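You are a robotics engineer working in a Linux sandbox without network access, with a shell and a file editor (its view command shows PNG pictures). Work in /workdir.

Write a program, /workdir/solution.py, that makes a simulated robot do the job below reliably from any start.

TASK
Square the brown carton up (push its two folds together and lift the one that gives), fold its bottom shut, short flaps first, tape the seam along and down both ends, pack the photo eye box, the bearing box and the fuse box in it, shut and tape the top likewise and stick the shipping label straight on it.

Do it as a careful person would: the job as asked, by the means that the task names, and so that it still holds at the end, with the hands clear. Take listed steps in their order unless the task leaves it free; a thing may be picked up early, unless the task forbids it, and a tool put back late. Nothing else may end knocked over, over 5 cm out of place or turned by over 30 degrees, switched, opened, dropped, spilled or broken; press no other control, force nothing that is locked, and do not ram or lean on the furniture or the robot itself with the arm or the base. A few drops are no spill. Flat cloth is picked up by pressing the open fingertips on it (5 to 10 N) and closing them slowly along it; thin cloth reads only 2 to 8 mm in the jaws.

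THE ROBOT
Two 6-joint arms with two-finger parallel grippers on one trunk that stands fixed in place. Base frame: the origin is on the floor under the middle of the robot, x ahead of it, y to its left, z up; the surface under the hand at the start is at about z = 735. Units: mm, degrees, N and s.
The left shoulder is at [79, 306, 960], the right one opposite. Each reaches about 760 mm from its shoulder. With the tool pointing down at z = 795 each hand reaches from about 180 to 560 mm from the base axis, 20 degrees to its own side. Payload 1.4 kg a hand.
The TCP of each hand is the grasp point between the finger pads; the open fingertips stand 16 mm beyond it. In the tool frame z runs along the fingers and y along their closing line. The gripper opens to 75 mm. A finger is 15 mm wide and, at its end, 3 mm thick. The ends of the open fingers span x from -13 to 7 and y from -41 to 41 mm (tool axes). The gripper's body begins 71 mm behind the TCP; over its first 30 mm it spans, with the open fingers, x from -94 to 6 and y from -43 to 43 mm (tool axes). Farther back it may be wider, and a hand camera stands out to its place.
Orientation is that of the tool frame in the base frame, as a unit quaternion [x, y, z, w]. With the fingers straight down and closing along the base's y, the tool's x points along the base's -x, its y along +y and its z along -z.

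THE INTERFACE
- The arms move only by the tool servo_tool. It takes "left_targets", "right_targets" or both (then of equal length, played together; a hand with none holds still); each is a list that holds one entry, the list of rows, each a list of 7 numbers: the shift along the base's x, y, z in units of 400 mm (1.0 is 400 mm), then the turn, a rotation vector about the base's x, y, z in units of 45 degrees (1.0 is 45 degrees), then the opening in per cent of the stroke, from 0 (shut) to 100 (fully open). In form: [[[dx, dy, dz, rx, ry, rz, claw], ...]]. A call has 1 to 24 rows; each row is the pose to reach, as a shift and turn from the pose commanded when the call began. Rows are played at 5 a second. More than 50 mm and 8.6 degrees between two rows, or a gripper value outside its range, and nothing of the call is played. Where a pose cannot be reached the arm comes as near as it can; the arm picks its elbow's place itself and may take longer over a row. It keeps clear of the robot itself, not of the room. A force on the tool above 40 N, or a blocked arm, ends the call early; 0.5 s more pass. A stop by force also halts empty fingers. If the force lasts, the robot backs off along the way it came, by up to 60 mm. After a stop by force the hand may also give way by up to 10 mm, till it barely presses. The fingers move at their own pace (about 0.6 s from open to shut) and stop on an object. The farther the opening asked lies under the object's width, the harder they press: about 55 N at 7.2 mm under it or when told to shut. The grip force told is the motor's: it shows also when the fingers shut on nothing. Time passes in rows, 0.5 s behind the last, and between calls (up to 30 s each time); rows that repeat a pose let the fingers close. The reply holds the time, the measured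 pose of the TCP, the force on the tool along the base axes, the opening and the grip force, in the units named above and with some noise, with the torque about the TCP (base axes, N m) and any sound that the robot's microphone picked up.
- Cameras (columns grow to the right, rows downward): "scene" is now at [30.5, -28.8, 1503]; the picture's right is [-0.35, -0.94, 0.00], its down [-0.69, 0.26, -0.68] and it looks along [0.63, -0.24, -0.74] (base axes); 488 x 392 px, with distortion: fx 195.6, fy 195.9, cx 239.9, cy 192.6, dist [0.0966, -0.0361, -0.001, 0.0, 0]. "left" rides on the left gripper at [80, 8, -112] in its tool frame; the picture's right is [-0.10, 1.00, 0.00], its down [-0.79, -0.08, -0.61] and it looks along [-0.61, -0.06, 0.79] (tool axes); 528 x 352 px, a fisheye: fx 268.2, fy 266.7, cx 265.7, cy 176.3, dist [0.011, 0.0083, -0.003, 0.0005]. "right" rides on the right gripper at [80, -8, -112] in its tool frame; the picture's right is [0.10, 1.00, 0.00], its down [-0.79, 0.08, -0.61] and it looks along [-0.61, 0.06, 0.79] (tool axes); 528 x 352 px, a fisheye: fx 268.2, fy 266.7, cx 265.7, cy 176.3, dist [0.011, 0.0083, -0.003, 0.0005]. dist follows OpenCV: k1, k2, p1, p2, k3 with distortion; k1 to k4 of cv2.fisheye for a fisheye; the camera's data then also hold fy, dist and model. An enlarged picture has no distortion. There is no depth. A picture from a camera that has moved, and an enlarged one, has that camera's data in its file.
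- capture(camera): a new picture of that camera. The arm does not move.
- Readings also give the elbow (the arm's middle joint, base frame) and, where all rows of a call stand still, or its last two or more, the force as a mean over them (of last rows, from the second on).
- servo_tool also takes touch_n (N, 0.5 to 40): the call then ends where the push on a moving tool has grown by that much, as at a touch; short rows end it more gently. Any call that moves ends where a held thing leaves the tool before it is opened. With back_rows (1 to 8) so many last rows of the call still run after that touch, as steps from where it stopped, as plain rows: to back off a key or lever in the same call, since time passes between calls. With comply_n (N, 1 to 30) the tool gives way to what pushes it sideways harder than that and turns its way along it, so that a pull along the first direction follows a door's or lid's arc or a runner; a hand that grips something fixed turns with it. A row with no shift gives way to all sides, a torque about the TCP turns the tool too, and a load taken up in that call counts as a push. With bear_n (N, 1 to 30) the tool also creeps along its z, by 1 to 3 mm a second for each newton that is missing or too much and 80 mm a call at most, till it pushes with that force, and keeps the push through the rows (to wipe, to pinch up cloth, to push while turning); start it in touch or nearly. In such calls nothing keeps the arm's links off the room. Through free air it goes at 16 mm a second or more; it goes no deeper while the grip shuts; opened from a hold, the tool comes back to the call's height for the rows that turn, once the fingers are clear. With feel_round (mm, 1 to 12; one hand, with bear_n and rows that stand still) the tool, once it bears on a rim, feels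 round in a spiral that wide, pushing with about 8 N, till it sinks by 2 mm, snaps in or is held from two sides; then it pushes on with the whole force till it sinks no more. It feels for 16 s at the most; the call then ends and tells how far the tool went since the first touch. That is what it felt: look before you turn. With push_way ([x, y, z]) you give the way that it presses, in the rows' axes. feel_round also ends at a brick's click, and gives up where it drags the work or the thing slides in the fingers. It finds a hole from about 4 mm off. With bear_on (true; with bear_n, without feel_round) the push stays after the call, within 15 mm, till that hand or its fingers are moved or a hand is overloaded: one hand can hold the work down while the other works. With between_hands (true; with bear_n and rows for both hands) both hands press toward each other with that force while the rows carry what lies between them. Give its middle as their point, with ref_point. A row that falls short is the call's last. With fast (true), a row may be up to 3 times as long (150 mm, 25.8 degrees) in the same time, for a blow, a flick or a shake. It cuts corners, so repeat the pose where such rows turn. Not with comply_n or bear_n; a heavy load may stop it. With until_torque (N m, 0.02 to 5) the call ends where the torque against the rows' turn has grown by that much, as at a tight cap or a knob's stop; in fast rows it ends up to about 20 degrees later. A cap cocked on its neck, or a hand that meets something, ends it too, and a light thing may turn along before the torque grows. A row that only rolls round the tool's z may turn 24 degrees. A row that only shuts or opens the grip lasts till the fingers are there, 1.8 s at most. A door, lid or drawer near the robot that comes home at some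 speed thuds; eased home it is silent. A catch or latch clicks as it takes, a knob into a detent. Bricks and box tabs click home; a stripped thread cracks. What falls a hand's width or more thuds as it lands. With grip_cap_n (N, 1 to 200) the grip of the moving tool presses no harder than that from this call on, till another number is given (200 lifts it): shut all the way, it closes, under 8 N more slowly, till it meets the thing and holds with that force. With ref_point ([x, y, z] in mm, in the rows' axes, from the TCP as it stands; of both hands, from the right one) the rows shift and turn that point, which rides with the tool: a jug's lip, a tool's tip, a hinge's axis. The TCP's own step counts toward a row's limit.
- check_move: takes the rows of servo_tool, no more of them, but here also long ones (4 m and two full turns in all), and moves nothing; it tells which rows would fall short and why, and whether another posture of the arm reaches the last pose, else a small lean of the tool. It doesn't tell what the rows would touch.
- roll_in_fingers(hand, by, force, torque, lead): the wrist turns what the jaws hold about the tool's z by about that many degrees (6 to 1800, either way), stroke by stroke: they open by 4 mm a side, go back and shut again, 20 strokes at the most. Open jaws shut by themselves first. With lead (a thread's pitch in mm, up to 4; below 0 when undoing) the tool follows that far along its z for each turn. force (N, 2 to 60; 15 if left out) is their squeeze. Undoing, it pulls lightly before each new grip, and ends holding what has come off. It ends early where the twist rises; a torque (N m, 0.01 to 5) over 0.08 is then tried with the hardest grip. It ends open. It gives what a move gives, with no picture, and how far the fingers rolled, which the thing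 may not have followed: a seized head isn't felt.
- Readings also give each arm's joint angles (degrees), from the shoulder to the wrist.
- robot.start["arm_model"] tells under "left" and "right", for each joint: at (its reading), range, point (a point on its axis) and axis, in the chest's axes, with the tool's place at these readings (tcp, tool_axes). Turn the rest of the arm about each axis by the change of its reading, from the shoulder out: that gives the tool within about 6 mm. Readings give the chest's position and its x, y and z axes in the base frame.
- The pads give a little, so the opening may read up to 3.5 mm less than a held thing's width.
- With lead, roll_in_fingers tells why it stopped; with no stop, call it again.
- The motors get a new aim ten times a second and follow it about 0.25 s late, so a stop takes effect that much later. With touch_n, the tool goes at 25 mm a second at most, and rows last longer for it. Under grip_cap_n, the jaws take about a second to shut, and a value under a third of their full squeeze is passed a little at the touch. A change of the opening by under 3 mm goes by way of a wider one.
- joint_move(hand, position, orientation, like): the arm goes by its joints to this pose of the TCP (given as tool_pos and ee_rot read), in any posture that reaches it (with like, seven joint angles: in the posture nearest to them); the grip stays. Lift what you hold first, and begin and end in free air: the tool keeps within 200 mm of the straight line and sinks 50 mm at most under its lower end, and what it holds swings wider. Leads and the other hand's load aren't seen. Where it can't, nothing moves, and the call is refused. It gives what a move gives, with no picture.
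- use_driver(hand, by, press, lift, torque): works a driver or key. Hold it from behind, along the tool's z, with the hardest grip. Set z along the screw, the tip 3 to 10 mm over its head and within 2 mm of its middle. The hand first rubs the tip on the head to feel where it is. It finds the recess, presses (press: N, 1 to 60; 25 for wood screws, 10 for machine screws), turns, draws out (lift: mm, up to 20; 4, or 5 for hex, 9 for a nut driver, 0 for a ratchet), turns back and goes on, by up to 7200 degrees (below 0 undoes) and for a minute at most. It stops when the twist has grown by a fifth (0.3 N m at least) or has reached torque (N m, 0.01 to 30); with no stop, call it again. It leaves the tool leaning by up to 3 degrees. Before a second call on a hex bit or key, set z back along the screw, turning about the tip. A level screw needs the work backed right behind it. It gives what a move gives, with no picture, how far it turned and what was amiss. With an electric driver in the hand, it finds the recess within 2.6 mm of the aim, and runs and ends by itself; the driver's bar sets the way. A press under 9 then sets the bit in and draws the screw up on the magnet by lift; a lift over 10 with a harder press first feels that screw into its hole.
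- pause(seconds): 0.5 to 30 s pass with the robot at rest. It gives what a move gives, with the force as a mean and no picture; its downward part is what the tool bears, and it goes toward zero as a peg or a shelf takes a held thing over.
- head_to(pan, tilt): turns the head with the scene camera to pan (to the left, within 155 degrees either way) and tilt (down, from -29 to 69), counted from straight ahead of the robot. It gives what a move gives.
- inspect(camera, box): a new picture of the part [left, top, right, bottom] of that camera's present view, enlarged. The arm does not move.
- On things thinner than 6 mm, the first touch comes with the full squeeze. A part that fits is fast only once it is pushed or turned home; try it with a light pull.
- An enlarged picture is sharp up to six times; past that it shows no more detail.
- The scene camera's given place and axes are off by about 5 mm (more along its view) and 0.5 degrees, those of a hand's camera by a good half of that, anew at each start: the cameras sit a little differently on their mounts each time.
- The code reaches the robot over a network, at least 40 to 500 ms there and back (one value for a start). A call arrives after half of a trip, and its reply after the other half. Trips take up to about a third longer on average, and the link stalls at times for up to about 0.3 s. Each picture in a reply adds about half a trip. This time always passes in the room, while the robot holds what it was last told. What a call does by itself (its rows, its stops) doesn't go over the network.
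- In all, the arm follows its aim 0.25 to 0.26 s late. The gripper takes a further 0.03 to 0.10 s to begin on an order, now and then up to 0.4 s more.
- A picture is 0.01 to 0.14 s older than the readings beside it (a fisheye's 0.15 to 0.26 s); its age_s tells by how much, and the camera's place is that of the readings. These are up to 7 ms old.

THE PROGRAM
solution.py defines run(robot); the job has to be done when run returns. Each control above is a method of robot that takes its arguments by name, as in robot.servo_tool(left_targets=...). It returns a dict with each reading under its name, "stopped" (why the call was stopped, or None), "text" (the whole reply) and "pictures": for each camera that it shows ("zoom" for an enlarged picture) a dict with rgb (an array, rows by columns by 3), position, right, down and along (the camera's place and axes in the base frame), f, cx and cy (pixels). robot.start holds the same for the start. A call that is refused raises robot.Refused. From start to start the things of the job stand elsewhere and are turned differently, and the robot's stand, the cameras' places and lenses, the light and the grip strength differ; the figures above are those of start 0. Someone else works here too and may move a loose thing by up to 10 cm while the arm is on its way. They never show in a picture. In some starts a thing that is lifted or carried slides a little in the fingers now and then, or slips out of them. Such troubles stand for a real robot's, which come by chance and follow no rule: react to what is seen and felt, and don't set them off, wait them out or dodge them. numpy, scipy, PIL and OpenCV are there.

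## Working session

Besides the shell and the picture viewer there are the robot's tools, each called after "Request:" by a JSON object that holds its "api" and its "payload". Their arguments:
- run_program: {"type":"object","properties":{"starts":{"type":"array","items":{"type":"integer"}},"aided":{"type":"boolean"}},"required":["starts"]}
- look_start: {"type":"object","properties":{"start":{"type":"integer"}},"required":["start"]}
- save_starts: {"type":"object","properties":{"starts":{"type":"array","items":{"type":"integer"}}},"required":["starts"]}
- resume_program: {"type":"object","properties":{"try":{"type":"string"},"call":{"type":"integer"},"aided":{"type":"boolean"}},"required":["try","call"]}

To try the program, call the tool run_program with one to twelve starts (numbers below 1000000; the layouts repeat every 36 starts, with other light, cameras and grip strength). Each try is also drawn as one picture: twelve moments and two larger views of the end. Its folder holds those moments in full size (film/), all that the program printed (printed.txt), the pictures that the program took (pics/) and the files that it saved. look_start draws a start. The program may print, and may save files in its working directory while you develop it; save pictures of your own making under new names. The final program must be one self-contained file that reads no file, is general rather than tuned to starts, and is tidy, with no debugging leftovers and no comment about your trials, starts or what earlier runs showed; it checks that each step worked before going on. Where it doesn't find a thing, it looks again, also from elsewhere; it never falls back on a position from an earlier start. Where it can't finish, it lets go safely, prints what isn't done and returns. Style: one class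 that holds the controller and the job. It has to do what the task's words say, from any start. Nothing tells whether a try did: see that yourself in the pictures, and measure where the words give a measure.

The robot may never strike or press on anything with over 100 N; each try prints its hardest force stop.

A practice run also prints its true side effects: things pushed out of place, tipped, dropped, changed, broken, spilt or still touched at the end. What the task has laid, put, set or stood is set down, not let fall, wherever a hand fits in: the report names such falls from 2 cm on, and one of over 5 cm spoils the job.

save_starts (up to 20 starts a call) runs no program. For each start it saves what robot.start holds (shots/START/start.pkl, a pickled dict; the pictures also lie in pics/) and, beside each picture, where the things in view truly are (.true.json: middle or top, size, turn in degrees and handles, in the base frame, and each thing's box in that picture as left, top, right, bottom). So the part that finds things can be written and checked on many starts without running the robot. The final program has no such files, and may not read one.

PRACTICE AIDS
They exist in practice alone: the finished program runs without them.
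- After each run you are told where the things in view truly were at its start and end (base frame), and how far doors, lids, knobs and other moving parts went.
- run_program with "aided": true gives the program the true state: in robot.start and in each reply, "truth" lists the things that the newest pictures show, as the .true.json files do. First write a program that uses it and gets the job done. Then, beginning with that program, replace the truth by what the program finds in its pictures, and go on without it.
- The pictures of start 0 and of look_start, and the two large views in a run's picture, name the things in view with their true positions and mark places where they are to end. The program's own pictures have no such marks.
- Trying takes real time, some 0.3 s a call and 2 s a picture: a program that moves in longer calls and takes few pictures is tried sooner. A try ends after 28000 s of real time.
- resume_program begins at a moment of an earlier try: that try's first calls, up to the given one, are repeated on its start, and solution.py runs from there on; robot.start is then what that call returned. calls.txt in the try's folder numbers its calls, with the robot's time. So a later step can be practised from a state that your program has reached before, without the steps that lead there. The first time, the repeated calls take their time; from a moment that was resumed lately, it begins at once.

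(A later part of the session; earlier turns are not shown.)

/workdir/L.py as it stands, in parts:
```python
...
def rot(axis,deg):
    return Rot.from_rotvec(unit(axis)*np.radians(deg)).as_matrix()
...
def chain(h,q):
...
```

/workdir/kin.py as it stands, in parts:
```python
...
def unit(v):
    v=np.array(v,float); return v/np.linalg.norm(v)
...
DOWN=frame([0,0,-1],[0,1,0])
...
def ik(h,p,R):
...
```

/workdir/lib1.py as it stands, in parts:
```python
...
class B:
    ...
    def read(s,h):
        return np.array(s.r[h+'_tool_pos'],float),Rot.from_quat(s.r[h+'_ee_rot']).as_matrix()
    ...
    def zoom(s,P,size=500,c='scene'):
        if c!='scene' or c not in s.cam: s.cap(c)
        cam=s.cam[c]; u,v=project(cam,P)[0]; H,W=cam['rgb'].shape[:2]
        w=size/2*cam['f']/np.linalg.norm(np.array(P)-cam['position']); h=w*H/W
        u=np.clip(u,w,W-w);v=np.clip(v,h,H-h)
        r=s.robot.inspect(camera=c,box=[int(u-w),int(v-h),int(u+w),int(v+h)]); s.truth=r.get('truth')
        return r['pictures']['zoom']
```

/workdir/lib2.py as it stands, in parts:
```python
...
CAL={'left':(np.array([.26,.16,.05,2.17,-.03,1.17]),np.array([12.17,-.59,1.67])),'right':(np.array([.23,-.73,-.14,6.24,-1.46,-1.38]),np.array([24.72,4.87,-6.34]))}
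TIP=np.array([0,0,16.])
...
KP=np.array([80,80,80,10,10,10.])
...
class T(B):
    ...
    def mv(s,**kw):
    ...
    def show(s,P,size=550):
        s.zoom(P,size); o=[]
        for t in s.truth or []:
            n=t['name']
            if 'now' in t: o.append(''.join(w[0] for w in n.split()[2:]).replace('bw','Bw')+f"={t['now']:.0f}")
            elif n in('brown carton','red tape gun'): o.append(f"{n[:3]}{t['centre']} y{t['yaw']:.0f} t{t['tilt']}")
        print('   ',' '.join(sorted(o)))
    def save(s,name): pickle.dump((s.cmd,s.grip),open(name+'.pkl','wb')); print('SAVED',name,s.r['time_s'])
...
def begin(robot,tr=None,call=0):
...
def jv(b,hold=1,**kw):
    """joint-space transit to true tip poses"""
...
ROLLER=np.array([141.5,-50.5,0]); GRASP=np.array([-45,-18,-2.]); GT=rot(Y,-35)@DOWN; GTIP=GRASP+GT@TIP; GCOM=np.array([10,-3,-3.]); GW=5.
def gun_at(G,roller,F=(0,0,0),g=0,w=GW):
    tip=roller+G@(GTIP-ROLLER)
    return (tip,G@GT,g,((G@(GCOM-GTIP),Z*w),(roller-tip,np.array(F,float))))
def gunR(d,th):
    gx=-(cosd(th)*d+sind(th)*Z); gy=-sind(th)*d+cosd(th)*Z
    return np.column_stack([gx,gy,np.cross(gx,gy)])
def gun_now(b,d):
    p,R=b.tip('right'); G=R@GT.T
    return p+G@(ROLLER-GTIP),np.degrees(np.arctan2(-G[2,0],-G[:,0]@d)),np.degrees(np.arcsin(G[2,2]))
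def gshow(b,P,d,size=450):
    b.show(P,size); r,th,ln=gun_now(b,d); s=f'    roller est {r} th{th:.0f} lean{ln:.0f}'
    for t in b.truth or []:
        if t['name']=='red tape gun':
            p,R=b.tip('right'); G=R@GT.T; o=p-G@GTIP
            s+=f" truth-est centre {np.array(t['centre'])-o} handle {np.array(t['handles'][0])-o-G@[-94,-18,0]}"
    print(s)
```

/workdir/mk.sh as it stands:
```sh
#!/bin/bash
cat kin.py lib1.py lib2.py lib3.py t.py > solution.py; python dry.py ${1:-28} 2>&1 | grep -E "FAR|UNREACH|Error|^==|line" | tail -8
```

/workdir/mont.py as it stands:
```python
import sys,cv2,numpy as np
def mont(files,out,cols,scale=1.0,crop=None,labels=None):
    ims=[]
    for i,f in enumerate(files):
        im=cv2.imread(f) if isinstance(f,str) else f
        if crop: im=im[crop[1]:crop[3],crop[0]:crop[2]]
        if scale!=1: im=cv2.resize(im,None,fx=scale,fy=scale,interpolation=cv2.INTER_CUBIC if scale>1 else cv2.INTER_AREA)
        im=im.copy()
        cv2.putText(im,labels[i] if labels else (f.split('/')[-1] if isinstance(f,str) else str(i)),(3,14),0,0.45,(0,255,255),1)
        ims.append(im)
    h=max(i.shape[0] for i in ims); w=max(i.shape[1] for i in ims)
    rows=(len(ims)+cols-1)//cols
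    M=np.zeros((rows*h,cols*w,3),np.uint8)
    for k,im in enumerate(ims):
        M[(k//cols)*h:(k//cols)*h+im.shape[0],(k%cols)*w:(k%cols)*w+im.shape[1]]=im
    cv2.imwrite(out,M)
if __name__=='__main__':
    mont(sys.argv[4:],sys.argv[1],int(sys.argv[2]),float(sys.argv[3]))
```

View /workdir/v/m.png

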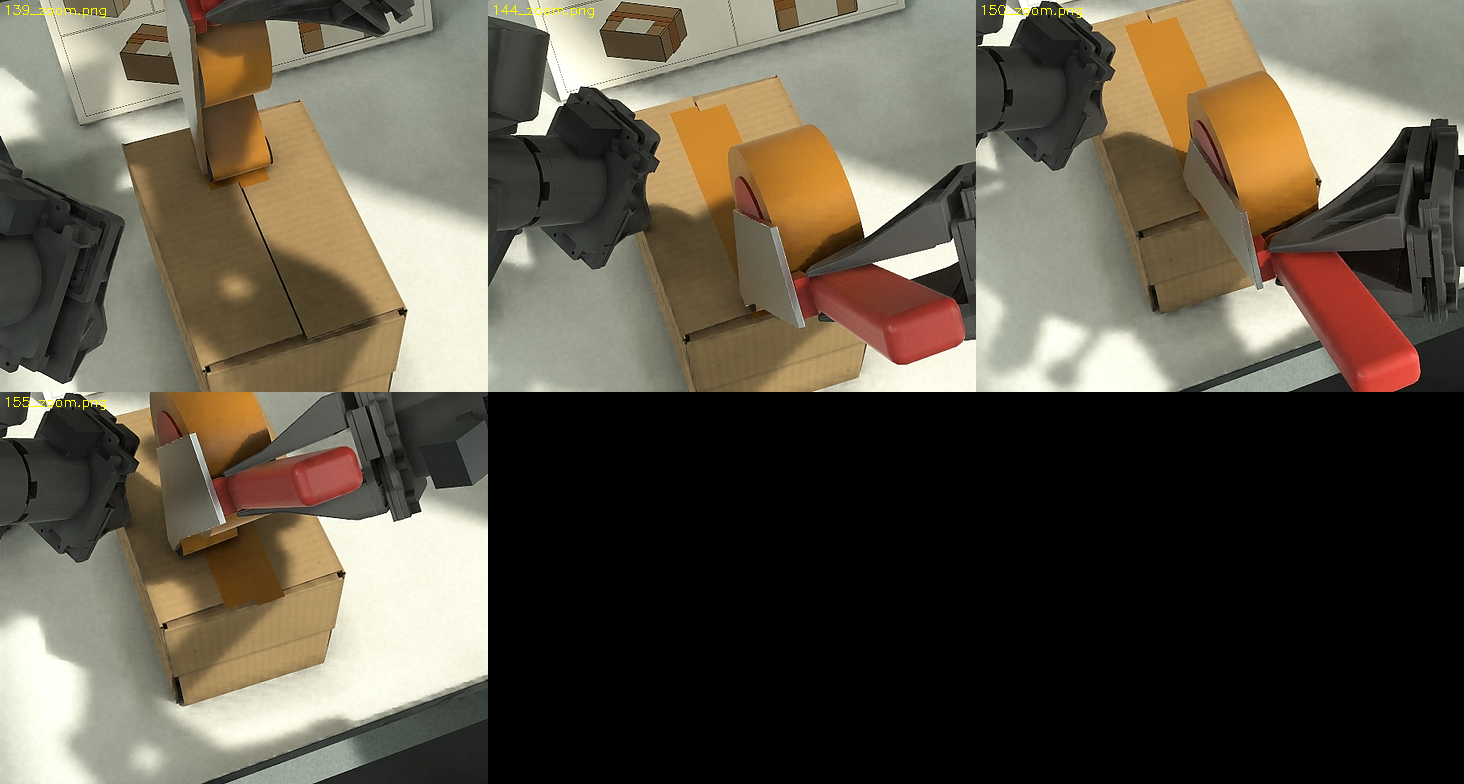

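View /workdir/runs/027_start28/film.png

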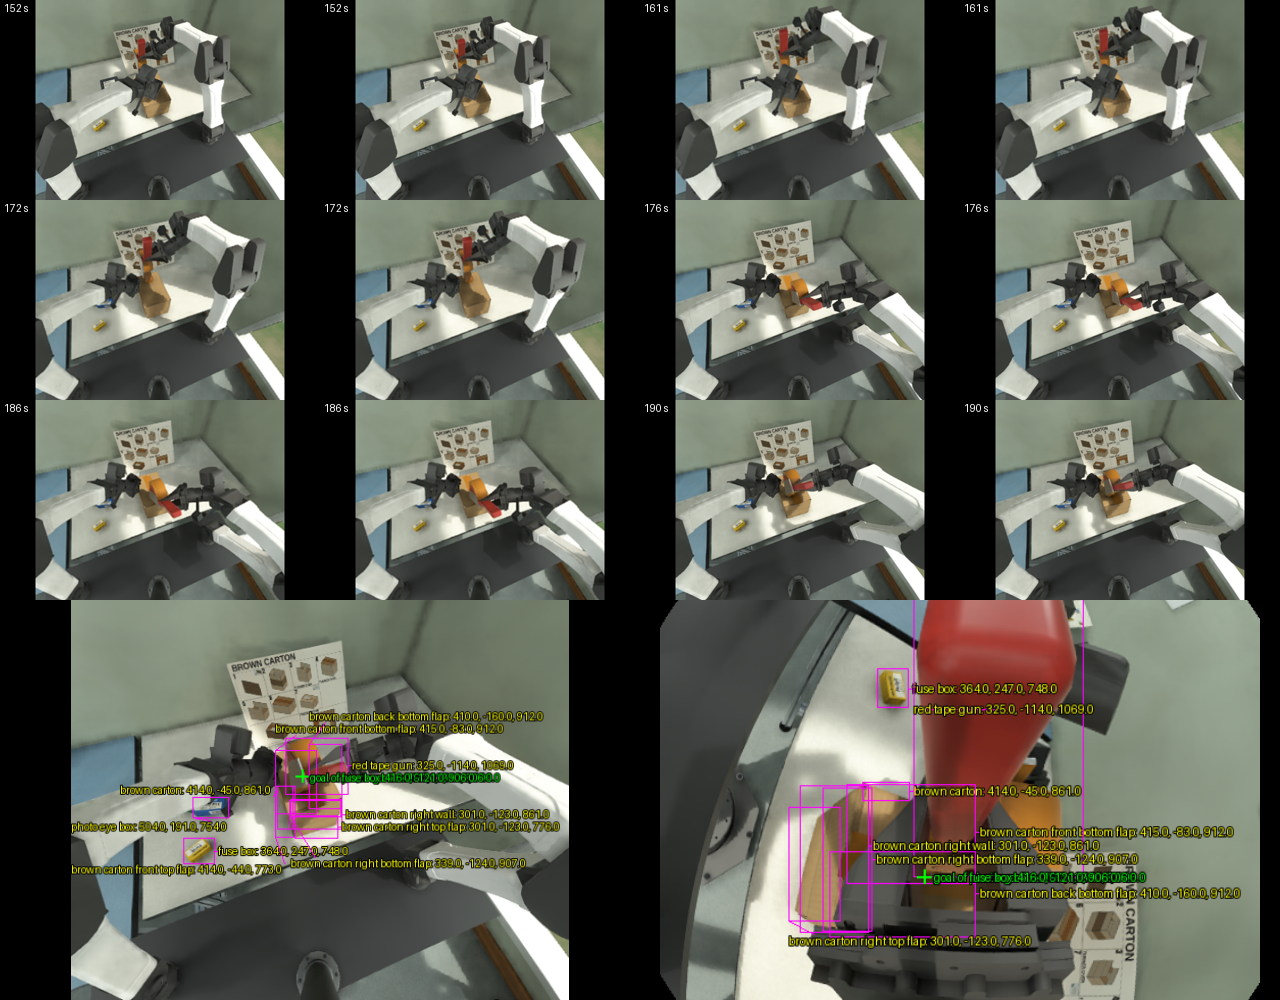

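```bash
cd /workdir; cat > t.py <<'E'
def run(robot):
    b=begin(robot,'027_start28',106)
    C=np.array([412.5,-123,912.]); d=-rot(Z,1.)@X
    def at(s,z,th,fs=0,fz=0): return gun_at(gunR(d,th),C+d*s+Z*(z+4),d*fs+Z*fz)
    def go(*w,hold=2,step=10):
        b.quiet=True
        b.mv(right=[at(*a) for a in w],hold=hold,step=step); r,th,ln=gun_now(b,d)
        print(f'    s {(r-C)@d:.0f} z {r[2]-4-C[2]:.0f} lat {(r-C)@np.cross(Z,d):.0f} th {th:.0f} lean {ln:.0f} F',b.r['right_ft_force'],'M',b.r['right_moment'],'Fl',b.r['left_ft_force'])
    go((110,15.4,45,1.5,-5))
    go((122,13,45,1.5,-2))
    go((130,2,45,1.5,-1))
    go((130,-12,45,0,-1.5))
    go((125.4,-20,45,-2,-1.5))
    go((125.4,-35,45,-3,-1.5))
    go((125.4,-50,45,-3,-1.5))
    gshow(b,C+[-100,0,0],d,400); b.mark()
    go((127,-52,55,-3,-2))
    go((130,-54,65,-3,-2))
    go((133,-56,75,-3,-2))
    gshow(b,C+[-100,0,0],d,400); b.mark()
    b.end()
E
./mk.sh
```

```text
== call 115 
== call 119 
```

Request:
{"api": "resume_program", "payload": {"try": "027_start28", "call": 106, "aided": true}}

```text
start 28: the program ran to its end; ended at 193 s after 13 calls; force stops 0; side effects: spares carton front bottom is still touched; tape gun is still touched; picture: runs/028_start28/film.png
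truly, at the start (base frame, mm): brown carton middle [411.0, -125.0, 737.0], turned -90.0 degrees; photo eye box middle [493.0, 99.0, 754.0], turned -95.0 degrees; brown carton inside top [366.0, -125.0, 813.0], turned -90.0 degrees; bearing box middle [540.0, 239.0, 750.0], turned 59.0 degrees; fuse box middle [364.0, 247.0, 748.0], turned 115.0 degrees; shipping label middle [586.0, 125.0, 810.0], turned -90.0 degrees; brown carton left bottom flap middle [326.0, -90.0, 743.0], turned to 0.0 degrees (shut 90.0, open 0.0); brown carton front bottom flap middle [322.0, -125.0, 737.0], turned to 0.0 degrees (shut 90.0, open 0.0); brown carton left wall middle [411.0, -90.0, 743.0], turned to 2.0 degrees (shut 90.0, open 0.0); brown carton back bottom flap middle [322.0, -275.0, 746.0], turned to 0.0 degrees (shut 90.0, open 0.0); brown carton left top flap middle [496.0, -90.0, 743.0], turned to 0.0 degrees (shut 90.0, open 0.0); brown carton back wall middle [411.0, -275.0, 746.0], turned to 178.0 degrees (shut 90.0, open 0.0); brown carton front top flap middle [500.0, -125.0, 737.0], turned to 0.0 degrees (shut 90.0, open 0.0); brown carton back top flap middle [500.0, -275.0, 746.0], turned to 0.0 degrees (shut 90.0, open 0.0); label feeder middle [612.0, 125.0, 772.0], turned -90.0 degrees
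truly, at the end (base frame, mm): brown carton middle [419.0, -44.0, 861.0], turned -177.0 degrees; photo eye box middle [504.0, 191.0, 754.0], turned -104.0 degrees; brown carton inside top [423.0, -121.0, 906.0], turned -177.0 degrees; bearing box middle [546.0, 260.0, 750.0], turned 61.0 degrees; fuse box middle [364.0, 247.0, 748.0], turned 115.0 degrees; shipping label middle [586.0, 125.0, 810.0], turned -90.0 degrees; brown carton front bottom flap middle [421.0, -82.0, 912.0], turned to 90.2 degrees (shut 90.0, open 0.0); red tape gun middle [288.0, -118.0, 1020.0], turned 10.0 degrees; brown carton right bottom flap middle [346.0, -126.0, 907.0], turned to 92.4 degrees (shut 90.0, open 0.0); brown carton left bottom flap middle [493.0, -116.0, 907.0], turned to 92.1 degrees (shut 90.0, open 0.0); brown carton back bottom flap middle [419.0, -160.0, 912.0], turned to 90.3 degrees (shut 90.0, open 0.0); brown carton right wall middle [308.0, -127.0, 861.0], turned to 87.5 degrees (shut 90.0, open 0.0); brown carton front top flap middle [419.0, -44.0, 773.0], turned to -0.3 degrees (shut 90.0, open 0.0); brown carton back wall middle [421.0, -198.0, 861.0], turned to 92.5 degrees (shut 90.0, open 0.0); brown carton right top flap middle [308.0, -127.0, 777.0], turned to -0.0 degrees (shut 90.0, open 0.0); brown carton back top flap middle [420.0, -197.0, 773.0], turned to 1.0 degrees (shut 90.0, open 0.0)
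truly, parts that move: brown carton left bottom flap turns from 90 (shut) to 0 (open) degrees: 0 at the start, 0 to 92.1 on the way, 92.1 at the end; brown carton front bottom flap turns from 90 (shut) to 0 (open) degrees: 0 at the start, 0 to 90.4 on the way, 90.2 at the end; brown carton left wall turns from 90 (shut) to 0 (open) degrees: 2 at the start, 2 to 87.5 on the way, 87.5 at the end; brown carton back bottom flap turns from 90 (shut) to 0 (open) degrees: 0 at the start, 0 to 90.4 on the way, 90.3 at the end; brown carton left top flap turns from 90 (shut) to 0 (open) degrees: 0 at the start, 0 to 0 on the way, 0 at the end; brown carton back wall turns from 90 (shut) to 0 (open) degrees: 178 at the start, 92.5 to 178 on the way, 92.5 at the end; brown carton front top flap turns from 90 (shut) to 0 (open) degrees: 0 at the start, -0.6 to 0.9 on the way, -0.3 at the end; brown carton back top flap turns from 90 (shut) to 0 (open) degrees: 0 at the start, 0 to 1 on the way, 1 at the end
    s 155 z -28 lat 3 th 57 lean 0 F [0.9, -0.2, 0.0] M [0.01, 0.3, -0.04] Fl [-0.7, 2.3, 12.9]
    s 147 z -9 lat -2 th 52 lean -0 F [0.7, -0.8, -2.6] M [-0.02, 0.25, -0.02] Fl [-1.7, 2.7, 12.6]
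    s 150 z -10 lat -5 th 50 lean -1 F [0.5, -0.7, -3.6] M [0.03, 0.26, -0.07] Fl [-1.0, 1.9, 12.7]
    s 140 z -21 lat -1 th 48 lean -0 F [0.1, -0.1, -3.1] M [-0.01, 0.28, -0.02] Fl [-0.3, 2.1, 11.9]
    s 127 z -24 lat 3 th 46 lean 0 F [-1.0, 0.3, -2.8] M [-0.01, 0.49, -0.01] Fl [-1.3, 1.5, 11.8]
    s 125 z -38 lat 3 th 46 lean 0 F [-0.4, 0.5, -2.2] M [-0.02, 0.7, -0.05] Fl [-1.8, 1.3, 12.4]
    s 125 z -53 lat 2 th 46 lean 0 F [-1.1, 0.1, -2.6] M [0.02, 0.71, -0.01] Fl [-1.2, 1.6, 11.3]
    Bw=92 bbf=90 bro[415.0, -45.0, 861.0] y-179 t90 fbf=90 ftf=-1 lbf=92 rbf=92 red[223.0, -127.0, 996.0] y0 t89 rtf=-0 rw=88
    roller est [ 287.7 -127.5  862.8] th46 lean0 truth-est centre [-2.1  0.5 -3.4] handle [-1.5  0.9 -4.1]
== call 115 
['heard: snap']
    s 126 z -56 lat 2 th 55 lean 0 F [-2.2, 0.2, -5.3] M [0.02, 0.52, -0.03] Fl [-0.8, 1.1, 11.5]
    s 129 z -49 lat -6 th 64 lean -1 F [-7.5, 4.2, -6.0] M [-0.2, 0.62, -0.24] Fl [-1.6, 2.0, 11.4]
    s 132 z -43 lat -13 th 73 lean -3 F [-5.8, 0.3, 0.7] M [-0.26, 0.73, -0.15] Fl [-1.0, 1.1, 11.3]
    Bw=92 bbf=90 bro[419.0, -44.0, 861.0] y-177 t90 btf=1 fbf=90 ftf=-0 lbf=92 rbf=92 red[288.0, -118.0, 1020.0] y10 t92 rtf=-0 rw=88
    roller est [ 280.4 -112.4  872.8] th73 lean-3 truth-est centre [-0.7  1.1 -2.6] handle [ 0.2  1.9 -2.5]
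== call 119
```

```bash
cd /workdir; python3 mont.py v/m.png 2 1.3 $(ls runs/028*/pics/*zoom.png | tail -2)
```

```text
(no output)
```

View /workdir/v/m.png

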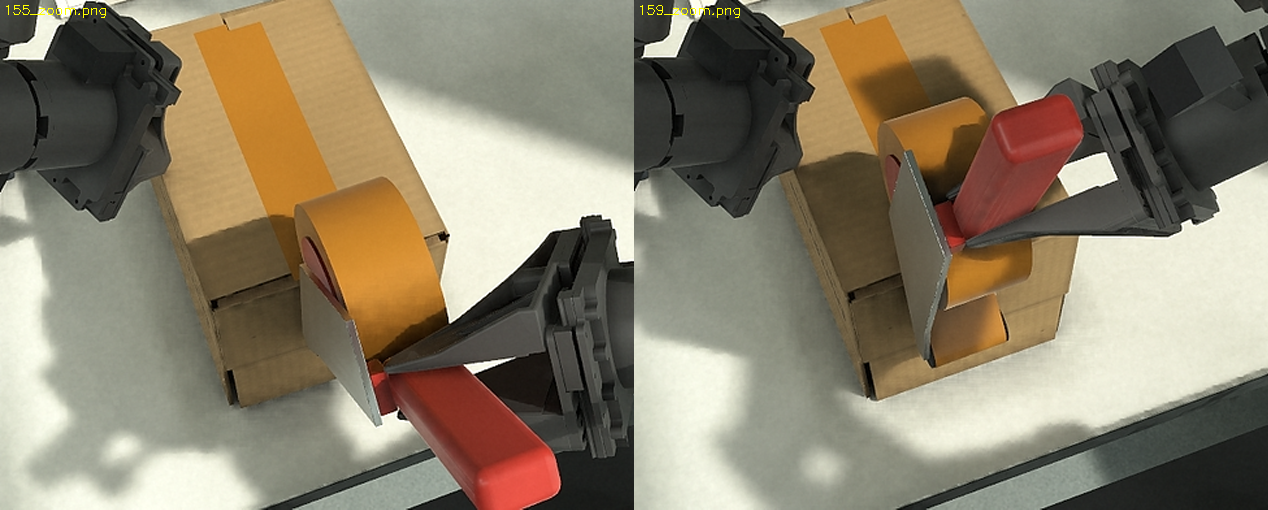

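```bash
cd /workdir; sed -n '/^def run/,$p' runs/025_start28/solution.py; cat > /tmp/s.py <<'E'
exec(open('kin.py').read());exec(open('lib1.py').read())
best=[]
tgt=np.array([526,-120,885])
for h in ('left','right'):
  best=[]
  for x in range(520,700,30):
   for y in range(-320,100,30):
    for z in (860,900,960,1000,1040):
     if abs(y+120)<130 and z<960: continue
     for t in (0,15,30,45):
      for az in (-60,-40,-20,0,20,40,60):
       for ro in range(-115,116,23):
        R=rot(Z,az)@rot(Y,-t)@DOWN@rot(Z,ro); p=np.array([x,y,z])
        c=p+R@[80,0,-112]; al=R@[-.61,0,.79]; v=unit(tgt-c)
        if v@al<.8 or -v[0]<.45: continue
        m=ik(h,p,R)[1]
        if m>5: best.append((round(-v[0],2),round(v@al,2),round(m),x,y,z,t,az,ro))
  print(h,sorted(best)[-5:])
E
time python /tmp/s.py
```

```text
def run(robot):
    b=begin(robot,'024_start28',76)
    C=np.array([412,-119,915.4]); d=-rot(Z,1.5)@X
    RL=rot(Z,-48)@rot(Y,-40)@DOWN
    def H(y,z,f,x=-45,g=55): return (C+[x,y,z],RL,g,-Z*f)
    b.mv(left=[(C+[0,40,35],),(C+[-10,60,65],)])
    b.mv(left=[H(25,65,0),H(17,50,0)],hold=1)
    b.mv(left=[H(10,35,3),H(4,20,6),H(0,8,9),H(0,0,14)],hold=2,step=8); b.show(C,400)
    b.mv(right=[(C+[0,-50,40],),(C+[0,-160,60],)]); b.show(C,400); b.mark()
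    G=rot(Z,10); r=np.array([440,-536,764.])+G@ROLLER
    jv(b,right=gun_at(G,r+Z*110,g=70,w=0))
    b.mv(right=gun_at(G,r,g=70,w=0),step=15,hold=1)
    b.mv(right=gun_at(G,r,w=0),hold=4)
    b.mv(right=[gun_at(G,r+Z*5),gun_at(G,r+Z*150)],hold=1)
    jv(b,right=[gun_at(gunR(-rot(Z,-15)@X,50),np.array([540,-400,900.]))])
    b.mv(right=[gun_at(gunR(d,65),C-d*160+[0,-120,-10]),gun_at(gunR(d,70),C-d*150+[0,0,-45])],hold=2)
    gshow(b,C+[30,0,50],d,600); b.mark()
    b.end()
left [(np.float64(0.45), np.float64(0.91), 19, 640, 10, 860, 45, -60, 69), (np.float64(0.47), np.float64(0.85), 13, 670, 10, 900, 45, -40, 92), (np.float64(0.47), np.float64(0.96), 6, 610, -80, 960, 45, -60, 92), (np.float64(0.48), np.float64(0.92), 5, 670, 40, 900, 45, -60, 69), (np.float64(0.49), np.float64(0.89), 10, 670, 40, 860, 45, -60, 69)]
right [(np.float64(0.5), np.float64(0.88), 6, 610, -110, 960, 30, 60, -69), (np.float64(0.51), np.float64(0.9), 6, 640, -170, 960, 45, 60, -69), (np.float64(0.54), np.float64(0.84), 5, 640, -110, 960, 30, 40, -92), (np.float64(0.55), np.float64(0.86), 9, 640, -140, 960, 45, 60, -69), (np.float64(0.59), np.float64(0.86), 5, 670, -170, 960, 45, 60, -69)]
real	0m8.058s
user	0m8.133s
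sys	0m0.059s
```

```bash
cd /workdir; cat > t.py <<'E'
def run(robot):
    b=begin(robot,'028_start28',116)
    C=np.array([412.5,-123,912.]); d=-rot(Z,1.)@X
    def at(s,z,th,fs=0,fz=0): return gun_at(gunR(d,th),C+d*s+Z*(z+4),d*fs+Z*fz)
    b.mv(right=[at(140,-56,50),at(150,-40,48),at(150,20,48)],hold=1)
    b.mv(left=[(np.array([412,-20,960.]),),(np.array([380,120,1000.]),)],hold=1)
    G=rot(Z,10); r=np.array([440,-536,764.])+G@ROLLER
    jv(b,right=[gun_at(gunR(-rot(Z,-15)@X,50),np.array([440,-400,900.])),gun_at(G,r+Z*110)])
    b.show(C+[-50,0,-20],350)
    b.mv(right=[gun_at(G,r+Z*10),gun_at(G,r,w=2)],step=15,hold=2)
    b.mv(right=gun_at(G,r,g=70,w=0),hold=3)
    b.mv(right=gun_at(G,r+Z*110,g=70,w=0),hold=1)
    b.show(r,450); b.mark()
    R=rot(Z,-60)@rot(Y,-45)@DOWN@rot(Z,88)
    jv(b,left=[(np.array([600,-70,975.]),R)],hold=2)
    b.zoom(np.array([526,-120,885]),200,'left')
    jv(b,left=[(np.array([380,150,1000.]),rot(Z,-30)@rot(Y,-30)@DOWN)],hold=2)
    b.end()
E
./mk.sh
```

```text
== call 126 
```

Request:
{"api": "resume_program", "payload": {"try": "028_start28", "call": 116, "aided": true}}

```text
start 28: the program ran to its end; ended at 215 s after 14 calls; force stops 0; side effects: none; picture: runs/029_start28/film.png
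truly, at the start (base frame, mm): brown carton middle [411.0, -125.0, 737.0], turned -90.0 degrees; photo eye box middle [493.0, 99.0, 754.0], turned -95.0 degrees; brown carton inside top [366.0, -125.0, 813.0], turned -90.0 degrees; bearing box middle [540.0, 239.0, 750.0], turned 59.0 degrees; fuse box middle [364.0, 247.0, 748.0], turned 115.0 degrees; shipping label middle [586.0, 125.0, 810.0], turned -90.0 degrees; brown carton left bottom flap middle [326.0, -90.0, 743.0], turned to 0.0 degrees (shut 90.0, open 0.0); brown carton front bottom flap middle [322.0, -125.0, 737.0], turned to 0.0 degrees (shut 90.0, open 0.0); brown carton left wall middle [411.0, -90.0, 743.0], turned to 2.0 degrees (shut 90.0, open 0.0); brown carton back bottom flap middle [322.0, -275.0, 746.0], turned to 0.0 degrees (shut 90.0, open 0.0); brown carton left top flap middle [496.0, -90.0, 743.0], turned to 0.0 degrees (shut 90.0, open 0.0); brown carton back wall middle [411.0, -275.0, 746.0], turned to 178.0 degrees (shut 90.0, open 0.0); brown carton front top flap middle [500.0, -125.0, 737.0], turned to 0.0 degrees (shut 90.0, open 0.0); brown carton back top flap middle [500.0, -275.0, 746.0], turned to 0.0 degrees (shut 90.0, open 0.0); label feeder middle [612.0, 125.0, 772.0], turned -90.0 degrees
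truly, at the end (base frame, mm): brown carton middle [415.0, -41.0, 861.0], turned -179.0 degrees; photo eye box middle [504.0, 191.0, 754.0], turned -104.0 degrees; brown carton inside top [417.0, -118.0, 906.0], turned -179.0 degrees; bearing box middle [546.0, 260.0, 750.0], turned 61.0 degrees; fuse box middle [364.0, 247.0, 748.0], turned 115.0 degrees; shipping label middle [586.0, 125.0, 810.0], turned -90.0 degrees; red tape gun middle [438.0, -538.0, 764.0], turned 9.0 degrees; brown carton front bottom flap middle [416.0, -79.0, 912.0], turned to 90.2 degrees (shut 90.0, open 0.0); brown carton right bottom flap middle [340.0, -121.0, 907.0], turned to 92.2 degrees (shut 90.0, open 0.0); brown carton left bottom flap middle [488.0, -115.0, 907.0], turned to 91.9 degrees (shut 90.0, open 0.0); brown carton front top flap middle [415.0, -41.0, 773.0], turned to 0.1 degrees (shut 90.0, open 0.0); brown carton right wall middle [302.0, -121.0, 861.0], turned to 87.5 degrees (shut 90.0, open 0.0); brown carton back bottom flap middle [412.0, -157.0, 912.0], turned to 90.3 degrees (shut 90.0, open 0.0); brown carton left wall middle [526.0, -115.0, 861.0], turned to 87.5 degrees (shut 90.0, open 0.0); label feeder middle [612.0, 125.0, 772.0], turned -90.0 degrees; brown carton back wall middle [413.0, -195.0, 861.0], turned to 92.5 degrees (shut 90.0, open 0.0)
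truly, parts that move: brown carton left bottom flap turns from 90 (shut) to 0 (open) degrees: 0 at the start, 0 to 92.1 on the way, 91.9 at the end; brown carton front bottom flap turns from 90 (shut) to 0 (open) degrees: 0 at the start, 0 to 90.4 on the way, 90.2 at the end; brown carton left wall turns from 90 (shut) to 0 (open) degrees: 2 at the start, 2 to 87.5 on the way, 87.5 at the end; brown carton back bottom flap turns from 90 (shut) to 0 (open) degrees: 0 at the start, 0 to 90.4 on the way, 90.3 at the end; brown carton left top flap turns from 90 (shut) to 0 (open) degrees: 0 at the start, 0 to 0 on the way, -0 at the end; brown carton back wall turns from 90 (shut) to 0 (open) degrees: 178 at the start, 92.5 to 178 on the way, 92.5 at the end; brown carton front top flap turns from 90 (shut) to 0 (open) degrees: 0 at the start, -0.6 to 0.9 on the way, 0.1 at the end; brown carton back top flap turns from 90 (shut) to 0 (open) degrees: 0 at the start, 0 to 0 on the way, 0 at the end
191s r [ 166.  -111.6 1095.2] e[-2.  1.  6.] F[ 0.  0. -6.] w22
194s l [379.9 120.3 997.1] e[-0.  0. -3.] F[ 3. -1.  2.] w0
    bbf=90 bro[415.0, -41.0, 861.0] y-179 t90 fbf=90 ftf=0 lbf=92 lw=88 rbf=92 red[441.0, -540.0, 878.0] y10 t1 rtf=-0 rw=88
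204s r [ 406.4 -560.5  749.7] e[-1. -1.  1.] F[-1. -0. -1.] w22
205s r [ 406.6 -561.1  749.3] e[-1. -1.  0.] F[-0.  0.  0.] w53
206s r [ 405.8 -559.7  855.2] e[-2.  0. -4.] F[-1.  0. -1.] w53
    Bw=92 bbf=90 bro[415.0, -41.0, 861.0] y-179 t90 fbf=90 ftf=0 lbf=92 rbf=92 red[438.0, -538.0, 764.0] y9 t0 rtf=-0 rw=88
== call 126
```

```bash
cd /workdir; python3 mont.py v/m.png 3 1 $(ls runs/029*/pics/*zoom.png | tail -3)
```

```text
(no output)
```

View /workdir/v/m.png

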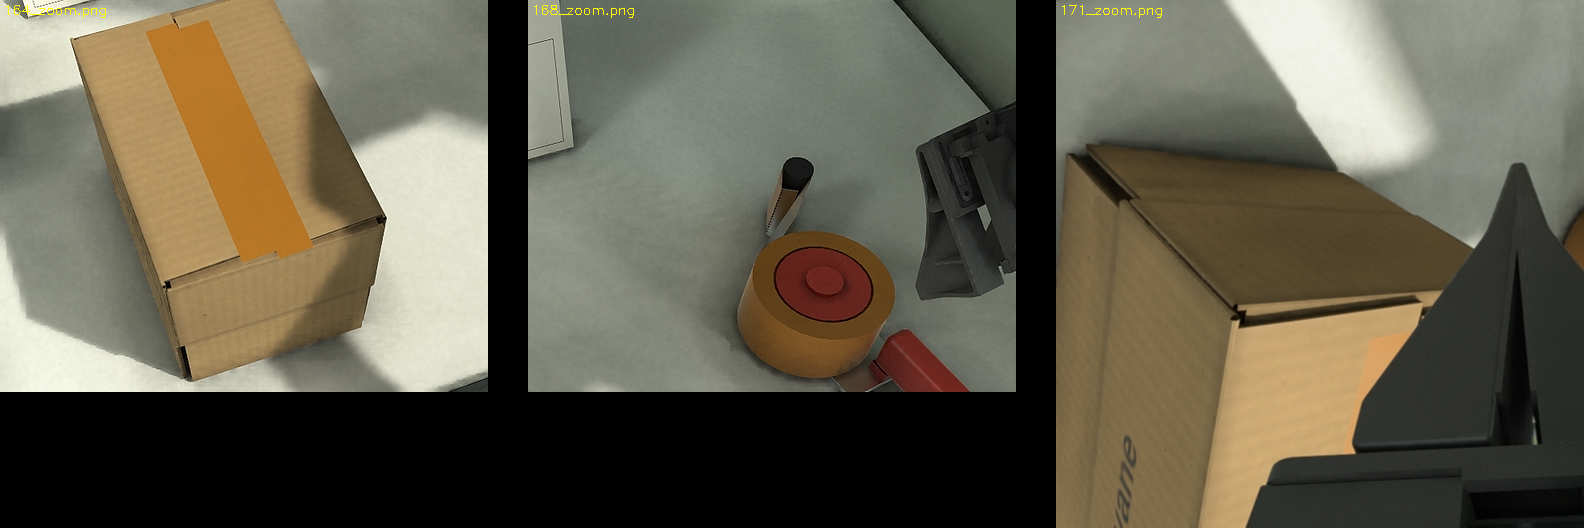

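```bash
cd /workdir; cat runs/026_start28/printed.txt | cut -c1-200; python - <<'E'
from PIL import Image
import glob
f=sorted(glob.glob('runs/029*/pics/*zoom.png'))
a=Image.open(f[-3]); 
o=Image.new('RGB',(1400,520))
o.paste(a.crop((120,0,260,104)).resize((700,520),Image.LANCZOS),(0,0))
o.paste(a.crop((205,200,345,304)).resize((700,520),Image.LANCZOS),(700,0))
o.save('v/m.png')
E
```

```text
153s r [ 523.6 -103.5 1049.3] e[0. 2. 3.] F[ 4. -0. -3.] w22
    s -137 z -45 lat -6 th 72 lean -1  M [-0.01, 0.18, -0.04] Fl [-0.2, 1.3, 16.5] []
155s r [ 514.5 -103.1 1050.1] e[1. 3. 3.] F[ 7.  0. -3.] w22
    s -126 z -45 lat -7 th 72 lean -1  M [0.09, -0.44, -0.07] Fl [-1.1, 1.6, 16.0] []
156s r [ 512.9 -104.  1069. ] e[-1.  2.  4.] F[ 3.  0. -6.] w22
    s -124 z -26 lat -7 th 72 lean -1  M [0.04, -0.45, -0.1] Fl [-0.5, 0.8, 16.2] []
158s r [ 510.9 -104.7 1093.9] e[-3.  1.  9.] F[ 1.  0. -5.] w22
    s -123 z -1 lat -6 th 72 lean -1  M [-0.12, -0.42, -0.1] Fl [0.2, 1.1, 15.4] []
159s r [ 500.9 -103.3 1109.5] e[-13.   3.  12.] F[-1.  0. -4.] w22
    s -102 z 13 lat -11 th 75 lean -3  M [-0.2, -0.05, -0.07] Fl [-0.7, 1.1, 15.4] []
['heard: rip']
161s r [ 485.9 -104.3 1106.8] e[-9.  2. -2.] F[3. 0. 3.] w22
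    s -86 z 11 lat -7 th 76 lean -2  M [-0.02, 0.05, 0.04] Fl [-0.6, 1.3, 15.6] ['rip']
163s r [ 468.4 -106.7 1103. ] e[-4.  0. -6.] F[-2.  2.  3.] w22
    s -77 z 8 lat -0 th 73 lean 0  M [0.09, -0.22, 0.02] Fl [-0.7, 1.1, 15.8] []
['heard: rip']
164s r [ 445.4 -107.4 1103.2] e[-2. -0. -6.] F[ 2. -1.  6.] w22
    s -55 z 8 lat 1 th 73 lean 0  M [0.08, -0.19, 0.02] Fl [-0.4, 1.6, 16.3] ['rip']
    Bw=92 bbf=90 bro[414.0, -44.0, 861.0] y-179 t90 btf=2 fbf=90 ftf=-0 lbf=92 rbf=92 red[474.0, -122.0, 1075.0] y1 t90 rtf=-0 rw=88
    roller est [ 467.4 -122.8  924.3] th73 lean0 truth-est centre [0.5 0.2 0.5] handle [1.7 0.6 0.2]
== call 100 
167s l [342.7  26.9 970.8] e[ 0. -0. -1.] F[ 1. -1.  0.] w42
    Bw=92 bbf=90 bro[414.0, -43.0, 861.0] y-179 t90 fbf=90 ftf=1 lbf=92 lw=88 rbf=92 red[474.0, -122.0, 1075.0] y1 t90 rtf=-0 rw=88
    roller est [ 466.5 -122.5  924.3] th73 lean0 truth-est centre [1.  0.1 0.6] handle [ 0.9 -0.5  0.1]
== call 102 
```

View /workdir/v/m.png

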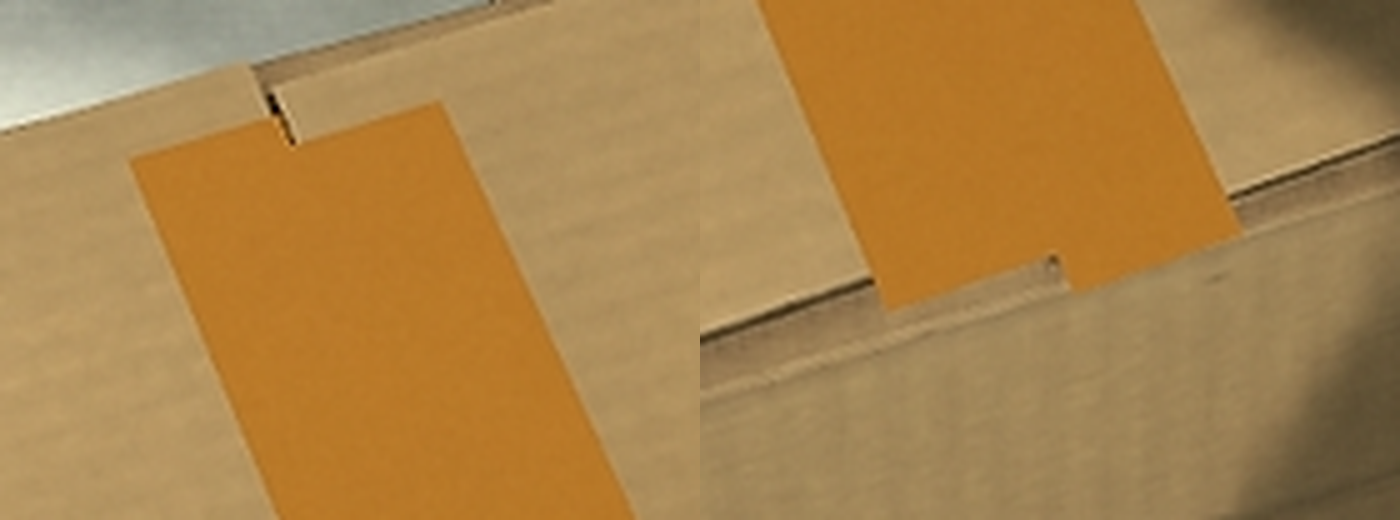

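```bash
cd /workdir
cat > t.py <<'E'
def run(robot):
    b=begin(robot,'025_start28',90)
    C=np.array([412.5,-123,912.]); d=-rot(Z,1.)@X
    PL,RL=b.want['left']
    def at(s,z,th,fs=0,fz=0): return gun_at(gunR(d,th),C+d*s+Z*(z+4),d*fs+Z*fz)
    def go(*w,hold=1,step=10):
        b.quiet=True
        b.mv(right=[at(*a) for a in w],left=[(PL,RL,55,-Z*16-d*(a[3] if len(a)>3 else 0)*.8) for a in w],hold=hold,step=step); r,th,ln=gun_now(b,d)
        print(f'    s {(r-C)@d:.0f} z {r[2]-4-C[2]:.0f} lat {(r-C)@np.cross(Z,d):.0f} th {th:.0f} lean {ln:.0f} F',b.r['right_ft_force'],'M',b.r['right_moment'],'Fl',b.r['left_ft_force'])
    go((-140,-60,76))
    go((-125.4,-60,76,3))
    for f in (4.5,6,8):
        print('force',f)
        go((-125.4,-60,76,f))
        go((-125.4,-45,76,f))
        go((-125.4,-30,76,f))
        gshow(b,C+[30,0,0],d,400)
        go((-125.4,-30,76,2),(-125.4,-60,76,2))
    b.end()
E
./mk.sh
```

```text
(no output)
```

Request:
{"api": "resume_program", "payload": {"try": "025_start28", "call": 90, "aided": true}}

```text
start 28: the program ran to its end; ended at 173 s after 18 calls; force stops 0; side effects: spares carton back bottom is still touched; spares carton front bottom is still touched; tape gun is still touched; picture: runs/030_start28/film.png
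truly, at the start (base frame, mm): brown carton middle [411.0, -125.0, 737.0], turned -90.0 degrees; photo eye box middle [493.0, 99.0, 754.0], turned -95.0 degrees; brown carton inside top [366.0, -125.0, 813.0], turned -90.0 degrees; bearing box middle [540.0, 239.0, 750.0], turned 59.0 degrees; fuse box middle [364.0, 247.0, 748.0], turned 115.0 degrees; shipping label middle [586.0, 125.0, 810.0], turned -90.0 degrees; brown carton left bottom flap middle [326.0, -90.0, 743.0], turned to 0.0 degrees (shut 90.0, open 0.0); brown carton front bottom flap middle [322.0, -125.0, 737.0], turned to 0.0 degrees (shut 90.0, open 0.0); brown carton left wall middle [411.0, -90.0, 743.0], turned to 2.0 degrees (shut 90.0, open 0.0); brown carton back bottom flap middle [322.0, -275.0, 746.0], turned to 0.0 degrees (shut 90.0, open 0.0); brown carton left top flap middle [496.0, -90.0, 743.0], turned to 0.0 degrees (shut 90.0, open 0.0); brown carton back wall middle [411.0, -275.0, 746.0], turned to 178.0 degrees (shut 90.0, open 0.0); brown carton front top flap middle [500.0, -125.0, 737.0], turned to 0.0 degrees (shut 90.0, open 0.0); brown carton back top flap middle [500.0, -275.0, 746.0], turned to 0.0 degrees (shut 90.0, open 0.0); label feeder middle [612.0, 125.0, 772.0], turned -90.0 degrees
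truly, at the end (base frame, mm): brown carton middle [414.0, -45.0, 861.0], turned -179.0 degrees; photo eye box middle [504.0, 191.0, 754.0], turned -104.0 degrees; brown carton inside top [415.0, -122.0, 906.0], turned -179.0 degrees; fuse box middle [364.0, 247.0, 748.0], turned 115.0 degrees; shipping label middle [586.0, 125.0, 810.0], turned -90.0 degrees; brown carton right bottom flap middle [339.0, -124.0, 907.0], turned to 92.4 degrees (shut 90.0, open 0.0); brown carton front bottom flap middle [415.0, -83.0, 912.0], turned to 90.4 degrees (shut 90.0, open 0.0); red tape gun middle [553.0, -121.0, 1006.0], turned 4.0 degrees; brown carton back bottom flap middle [410.0, -161.0, 912.0], turned to 90.4 degrees (shut 90.0, open 0.0); brown carton right wall middle [300.0, -124.0, 861.0], turned to 87.5 degrees (shut 90.0, open 0.0); brown carton back wall middle [410.0, -199.0, 861.0], turned to 92.5 degrees (shut 90.0, open 0.0); brown carton left bottom flap middle [486.0, -119.0, 907.0], turned to 92.1 degrees (shut 90.0, open 0.0); brown carton right top flap middle [301.0, -123.0, 776.0], turned to -0.0 degrees (shut 90.0, open 0.0); brown carton front top flap middle [414.0, -44.0, 773.0], turned to -0.9 degrees (shut 90.0, open 0.0); brown carton back top flap middle [410.0, -197.0, 773.0], turned to 2.2 degrees (shut 90.0, open 0.0); carton leaflet middle [815.0, -220.0, 868.0], turned -90.0 degrees
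truly, parts that move: brown carton left bottom flap turns from 90 (shut) to 0 (open) degrees: 0 at the start, 0 to 92.1 on the way, 92.1 at the end; brown carton front bottom flap turns from 90 (shut) to 0 (open) degrees: 0 at the start, 0 to 90.4 on the way, 90.4 at the end; brown carton left wall turns from 90 (shut) to 0 (open) degrees: 2 at the start, 2 to 2 on the way, 2 at the end; brown carton back bottom flap turns from 90 (shut) to 0 (open) degrees: 0 at the start, 0 to 90.4 on the way, 90.4 at the end; brown carton left top flap turns from 90 (shut) to 0 (open) degrees: 0 at the start, 0 to 0 on the way, 0 at the end; brown carton back wall turns from 90 (shut) to 0 (open) degrees: 178 at the start, 92.5 to 178 on the way, 92.5 at the end; brown carton front top flap turns from 90 (shut) to 0 (open) degrees: 0 at the start, -0.9 to 0 on the way, -0.9 at the end; brown carton back top flap turns from 90 (shut) to 0 (open) degrees: 0 at the start, 0 to 2.2 on the way, 2.2 at the end
    s -141 z -53 lat -6 th 75 lean -1 F [4.5, -1.0, -4.2] M [0.1, 0.12, 0.04] Fl [-2.1, 4.1, 16.3]
    s -124 z -57 lat -6 th 77 lean -1 F [7.6, -0.1, -2.7] M [0.11, -0.45, -0.09] Fl [-2.8, -0.8, 18.2]
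force 4.5
    s -122 z -57 lat -6 th 77 lean -1 F [13.8, -1.1, -2.6] M [0.2, -0.6, -0.09] Fl [-4.2, 0.7, 17.9]
['heard: rip']
    s -121 z -42 lat -5 th 77 lean -1 F [7.7, -0.8, -4.4] M [0.16, -0.73, -0.04] Fl [-3.9, 0.7, 16.5]
['heard: rip']
    s -121 z -26 lat -4 th 77 lean -1 F [1.5, 1.9, -5.3] M [0.11, -0.76, -0.05] Fl [-4.4, 1.6, 17.2]
    Bw=92 bbf=90 bro[414.0, -45.0, 861.0] y-179 t90 btf=2 fbf=90 ftf=-1 lbf=92 rbf=92 red[552.0, -121.0, 1037.0] y4 t91 rtf=-0 rw=88
    roller est [ 533.2 -117.   890.1] th77 lean-1 truth-est centre [ 2.5 -1.5 -2.4] handle [ 1.8 -1.2 -2.7]
['heard: snap']
    s -125 z -57 lat -5 th 76 lean -1 F [6.2, 0.1, -2.7] M [0.03, -0.2, -0.03] Fl [-1.4, 1.0, 17.6]
force 6
    s -120 z -58 lat -5 th 78 lean -1 F [10.8, 0.3, -2.6] M [0.15, -0.92, -0.19] Fl [-6.9, 3.3, 16.8]
['heard: rip']
    s -119 z -44 lat -4 th 77 lean -1 F [4.4, 0.2, -4.9] M [0.15, -1.05, -0.04] Fl [-5.3, 1.4, 16.8]
['heard: rip']
    s -119 z -26 lat -3 th 77 lean -1 F [3.2, 1.3, -6.4] M [0.13, -1.05, -0.06] Fl [-5.5, 2.3, 16.8]
    Bw=92 bbf=90 bro[414.0, -45.0, 861.0] y-179 t90 btf=2 fbf=90 ftf=-1 lbf=92 rbf=92 red[551.0, -122.0, 1038.0] y3 t91 rtf=-0 rw=88
    roller est [ 531.5 -117.5  890.3] th77 lean-1 truth-est centre [ 2.7 -2.1 -1.5] handle [ 1.7 -0.8 -2.9]
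['heard: snap']
    s -124 z -56 lat -3 th 76 lean -1 F [4.0, 0.3, -2.8] M [0.0, -0.21, -0.09] Fl [-2.4, 0.7, 17.6]
force 8
    s -117 z -58 lat -4 th 78 lean -1 F [8.2, 2.3, -4.6] M [0.08, -1.37, -0.2] Fl [-6.7, 1.4, 16.4]
['heard: rip']
    s -116 z -45 lat -2 th 78 lean -1 F [5.9, 0.9, -5.6] M [0.11, -1.35, -0.11] Fl [-7.4, 1.3, 16.9]
['heard: rip']
    s -115 z -28 lat -2 th 78 lean -1 F [3.3, 1.4, -5.4] M [0.1, -1.39, -0.11] Fl [-7.7, 1.9, 17.1]
    Bw=92 bbf=90 bro[414.0, -45.0, 861.0] y-179 t90 btf=2 fbf=90 ftf=-1 lbf=92 rbf=92 red[552.0, -123.0, 1036.0] y3 t91 rtf=-0 rw=88
    roller est [ 527.8 -119.2  888.3] th78 lean-1 truth-est centre [ 4.5 -2.  -1.2] handle [ 1.8 -1.2 -3.3]
['heard: snap']
    s -122 z -57 lat -4 th 77 lean -1 F [5.7, -0.2, -2.0] M [0.02, -0.16, -0.08] Fl [-3.5, 2.6, 17.7]
```

```bash
cd /workdir
cat kin.py lib1.py lib2.py lib3.py > /tmp/L.py; cat > /tmp/s.py <<'E'
exec(open('/tmp/L.py').read())
np.set_printoptions(precision=2)
C=np.array([412.5,-123,912.]); d=-X
for s,z,th in ((-125,-20,76),(-120,10,68),(-115,15,60),(0,15,45),(110,15,45),(110,15,25),(110,15,5),(125,-50,45),(125,-50,25),(125,-50,5)):
    G=gunR(d,th); r=C+d*s+Z*z; tip,R,*_=gun_at(G,r)
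    q,m=ik('right',tip-R@TIP-CAL['right'][1],R); _,_,P,A=chain('right',q)
    J=np.cross(A,r-CAL['right'][1]-P).T/1000
    Cm=J@np.diag(1/KP+np.radians([0,.05,.05,.5,.4,0]))@J.T*1000
    B2=np.array([d,Z]); c=B2@Cm@B2.T; w,v=np.linalg.eigh(c)
    print(s,z,th,'m',round(m),q.round(),'C',c.ravel(),'k',1/w,'stiff dir',round(np.degrees(np.arctan2(v[1,0],v[0,0]))%180),'lat',Cm[1])
E
python /tmp/s.py
```

```text
-125 -20 76 m 22 [ 2. 30. 67. 66. 55. 93.] C [14.05 -2.55 -2.55  6.59] k [0.17 0.07] stiff dir 73 lat [-2.18  8.99  4.07]
-120 10 68 m 25 [ 2. 19. 79. 58. 54. 93.] C [13.54 -3.83 -3.83  7.4 ] k [0.18 0.07] stiff dir 64 lat [-2.71  8.93  3.87]
-115 15 60 m 25 [ 2.  8. 95. 45. 54. 93.] C [12.82 -5.15 -5.15  8.61] k [0.19 0.06] stiff dir 56 lat [-3.2   8.87  3.6 ]
0 15 45 m 23 [  4. -35. 138.  28.  52.  95.] C [10.41 -6.65 -6.65 10.83] k [0.25 0.06] stiff dir 44 lat [-3.72  7.72  2.96]
110 15 45 m 17 [ 11. -66. 145.  47.  47. 101.] C [10.04 -6.36 -6.36 10.7 ] k [0.25 0.06] stiff dir 44 lat [-3.24  6.82  3.14]
110 15 25 m -13 [  56. -101.  161.   44.    2.  110.] C [ 5.19 -3.97 -3.97 16.28] k [0.26 0.06] stiff dir 18 lat [-3.72  7.56  3.67]
110 15 5 m -5 [ 152.  -18.  173.   93.  -82. -107.] C [ 3.96 -0.86 -0.86  7.12] k [0.27 0.14] stiff dir 14 lat [-4.88  7.31  1.23]
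125 -50 45 m 9 [ 14. -79. 160.  44.  44. 104.] C [10.17 -6.74 -6.74 11.06] k [0.26 0.06] stiff dir 43 lat [-3.03  6.71  3.36]
125 -50 25 m -29 [ 116. -117.  171.   62.  -56.  133.] C [ 5.57 -2.06 -2.06  4.68] k [0.33 0.14] stiff dir 51 lat [-5.2   5.86 -0.28]
125 -50 5 m 3 [162.  33. 172.  55. -73. -95.] C [ 4.78 -2.9  -2.9   9.91] k [0.29 0.09] stiff dir 24 lat [-5.14  7.27 -0.21]
```

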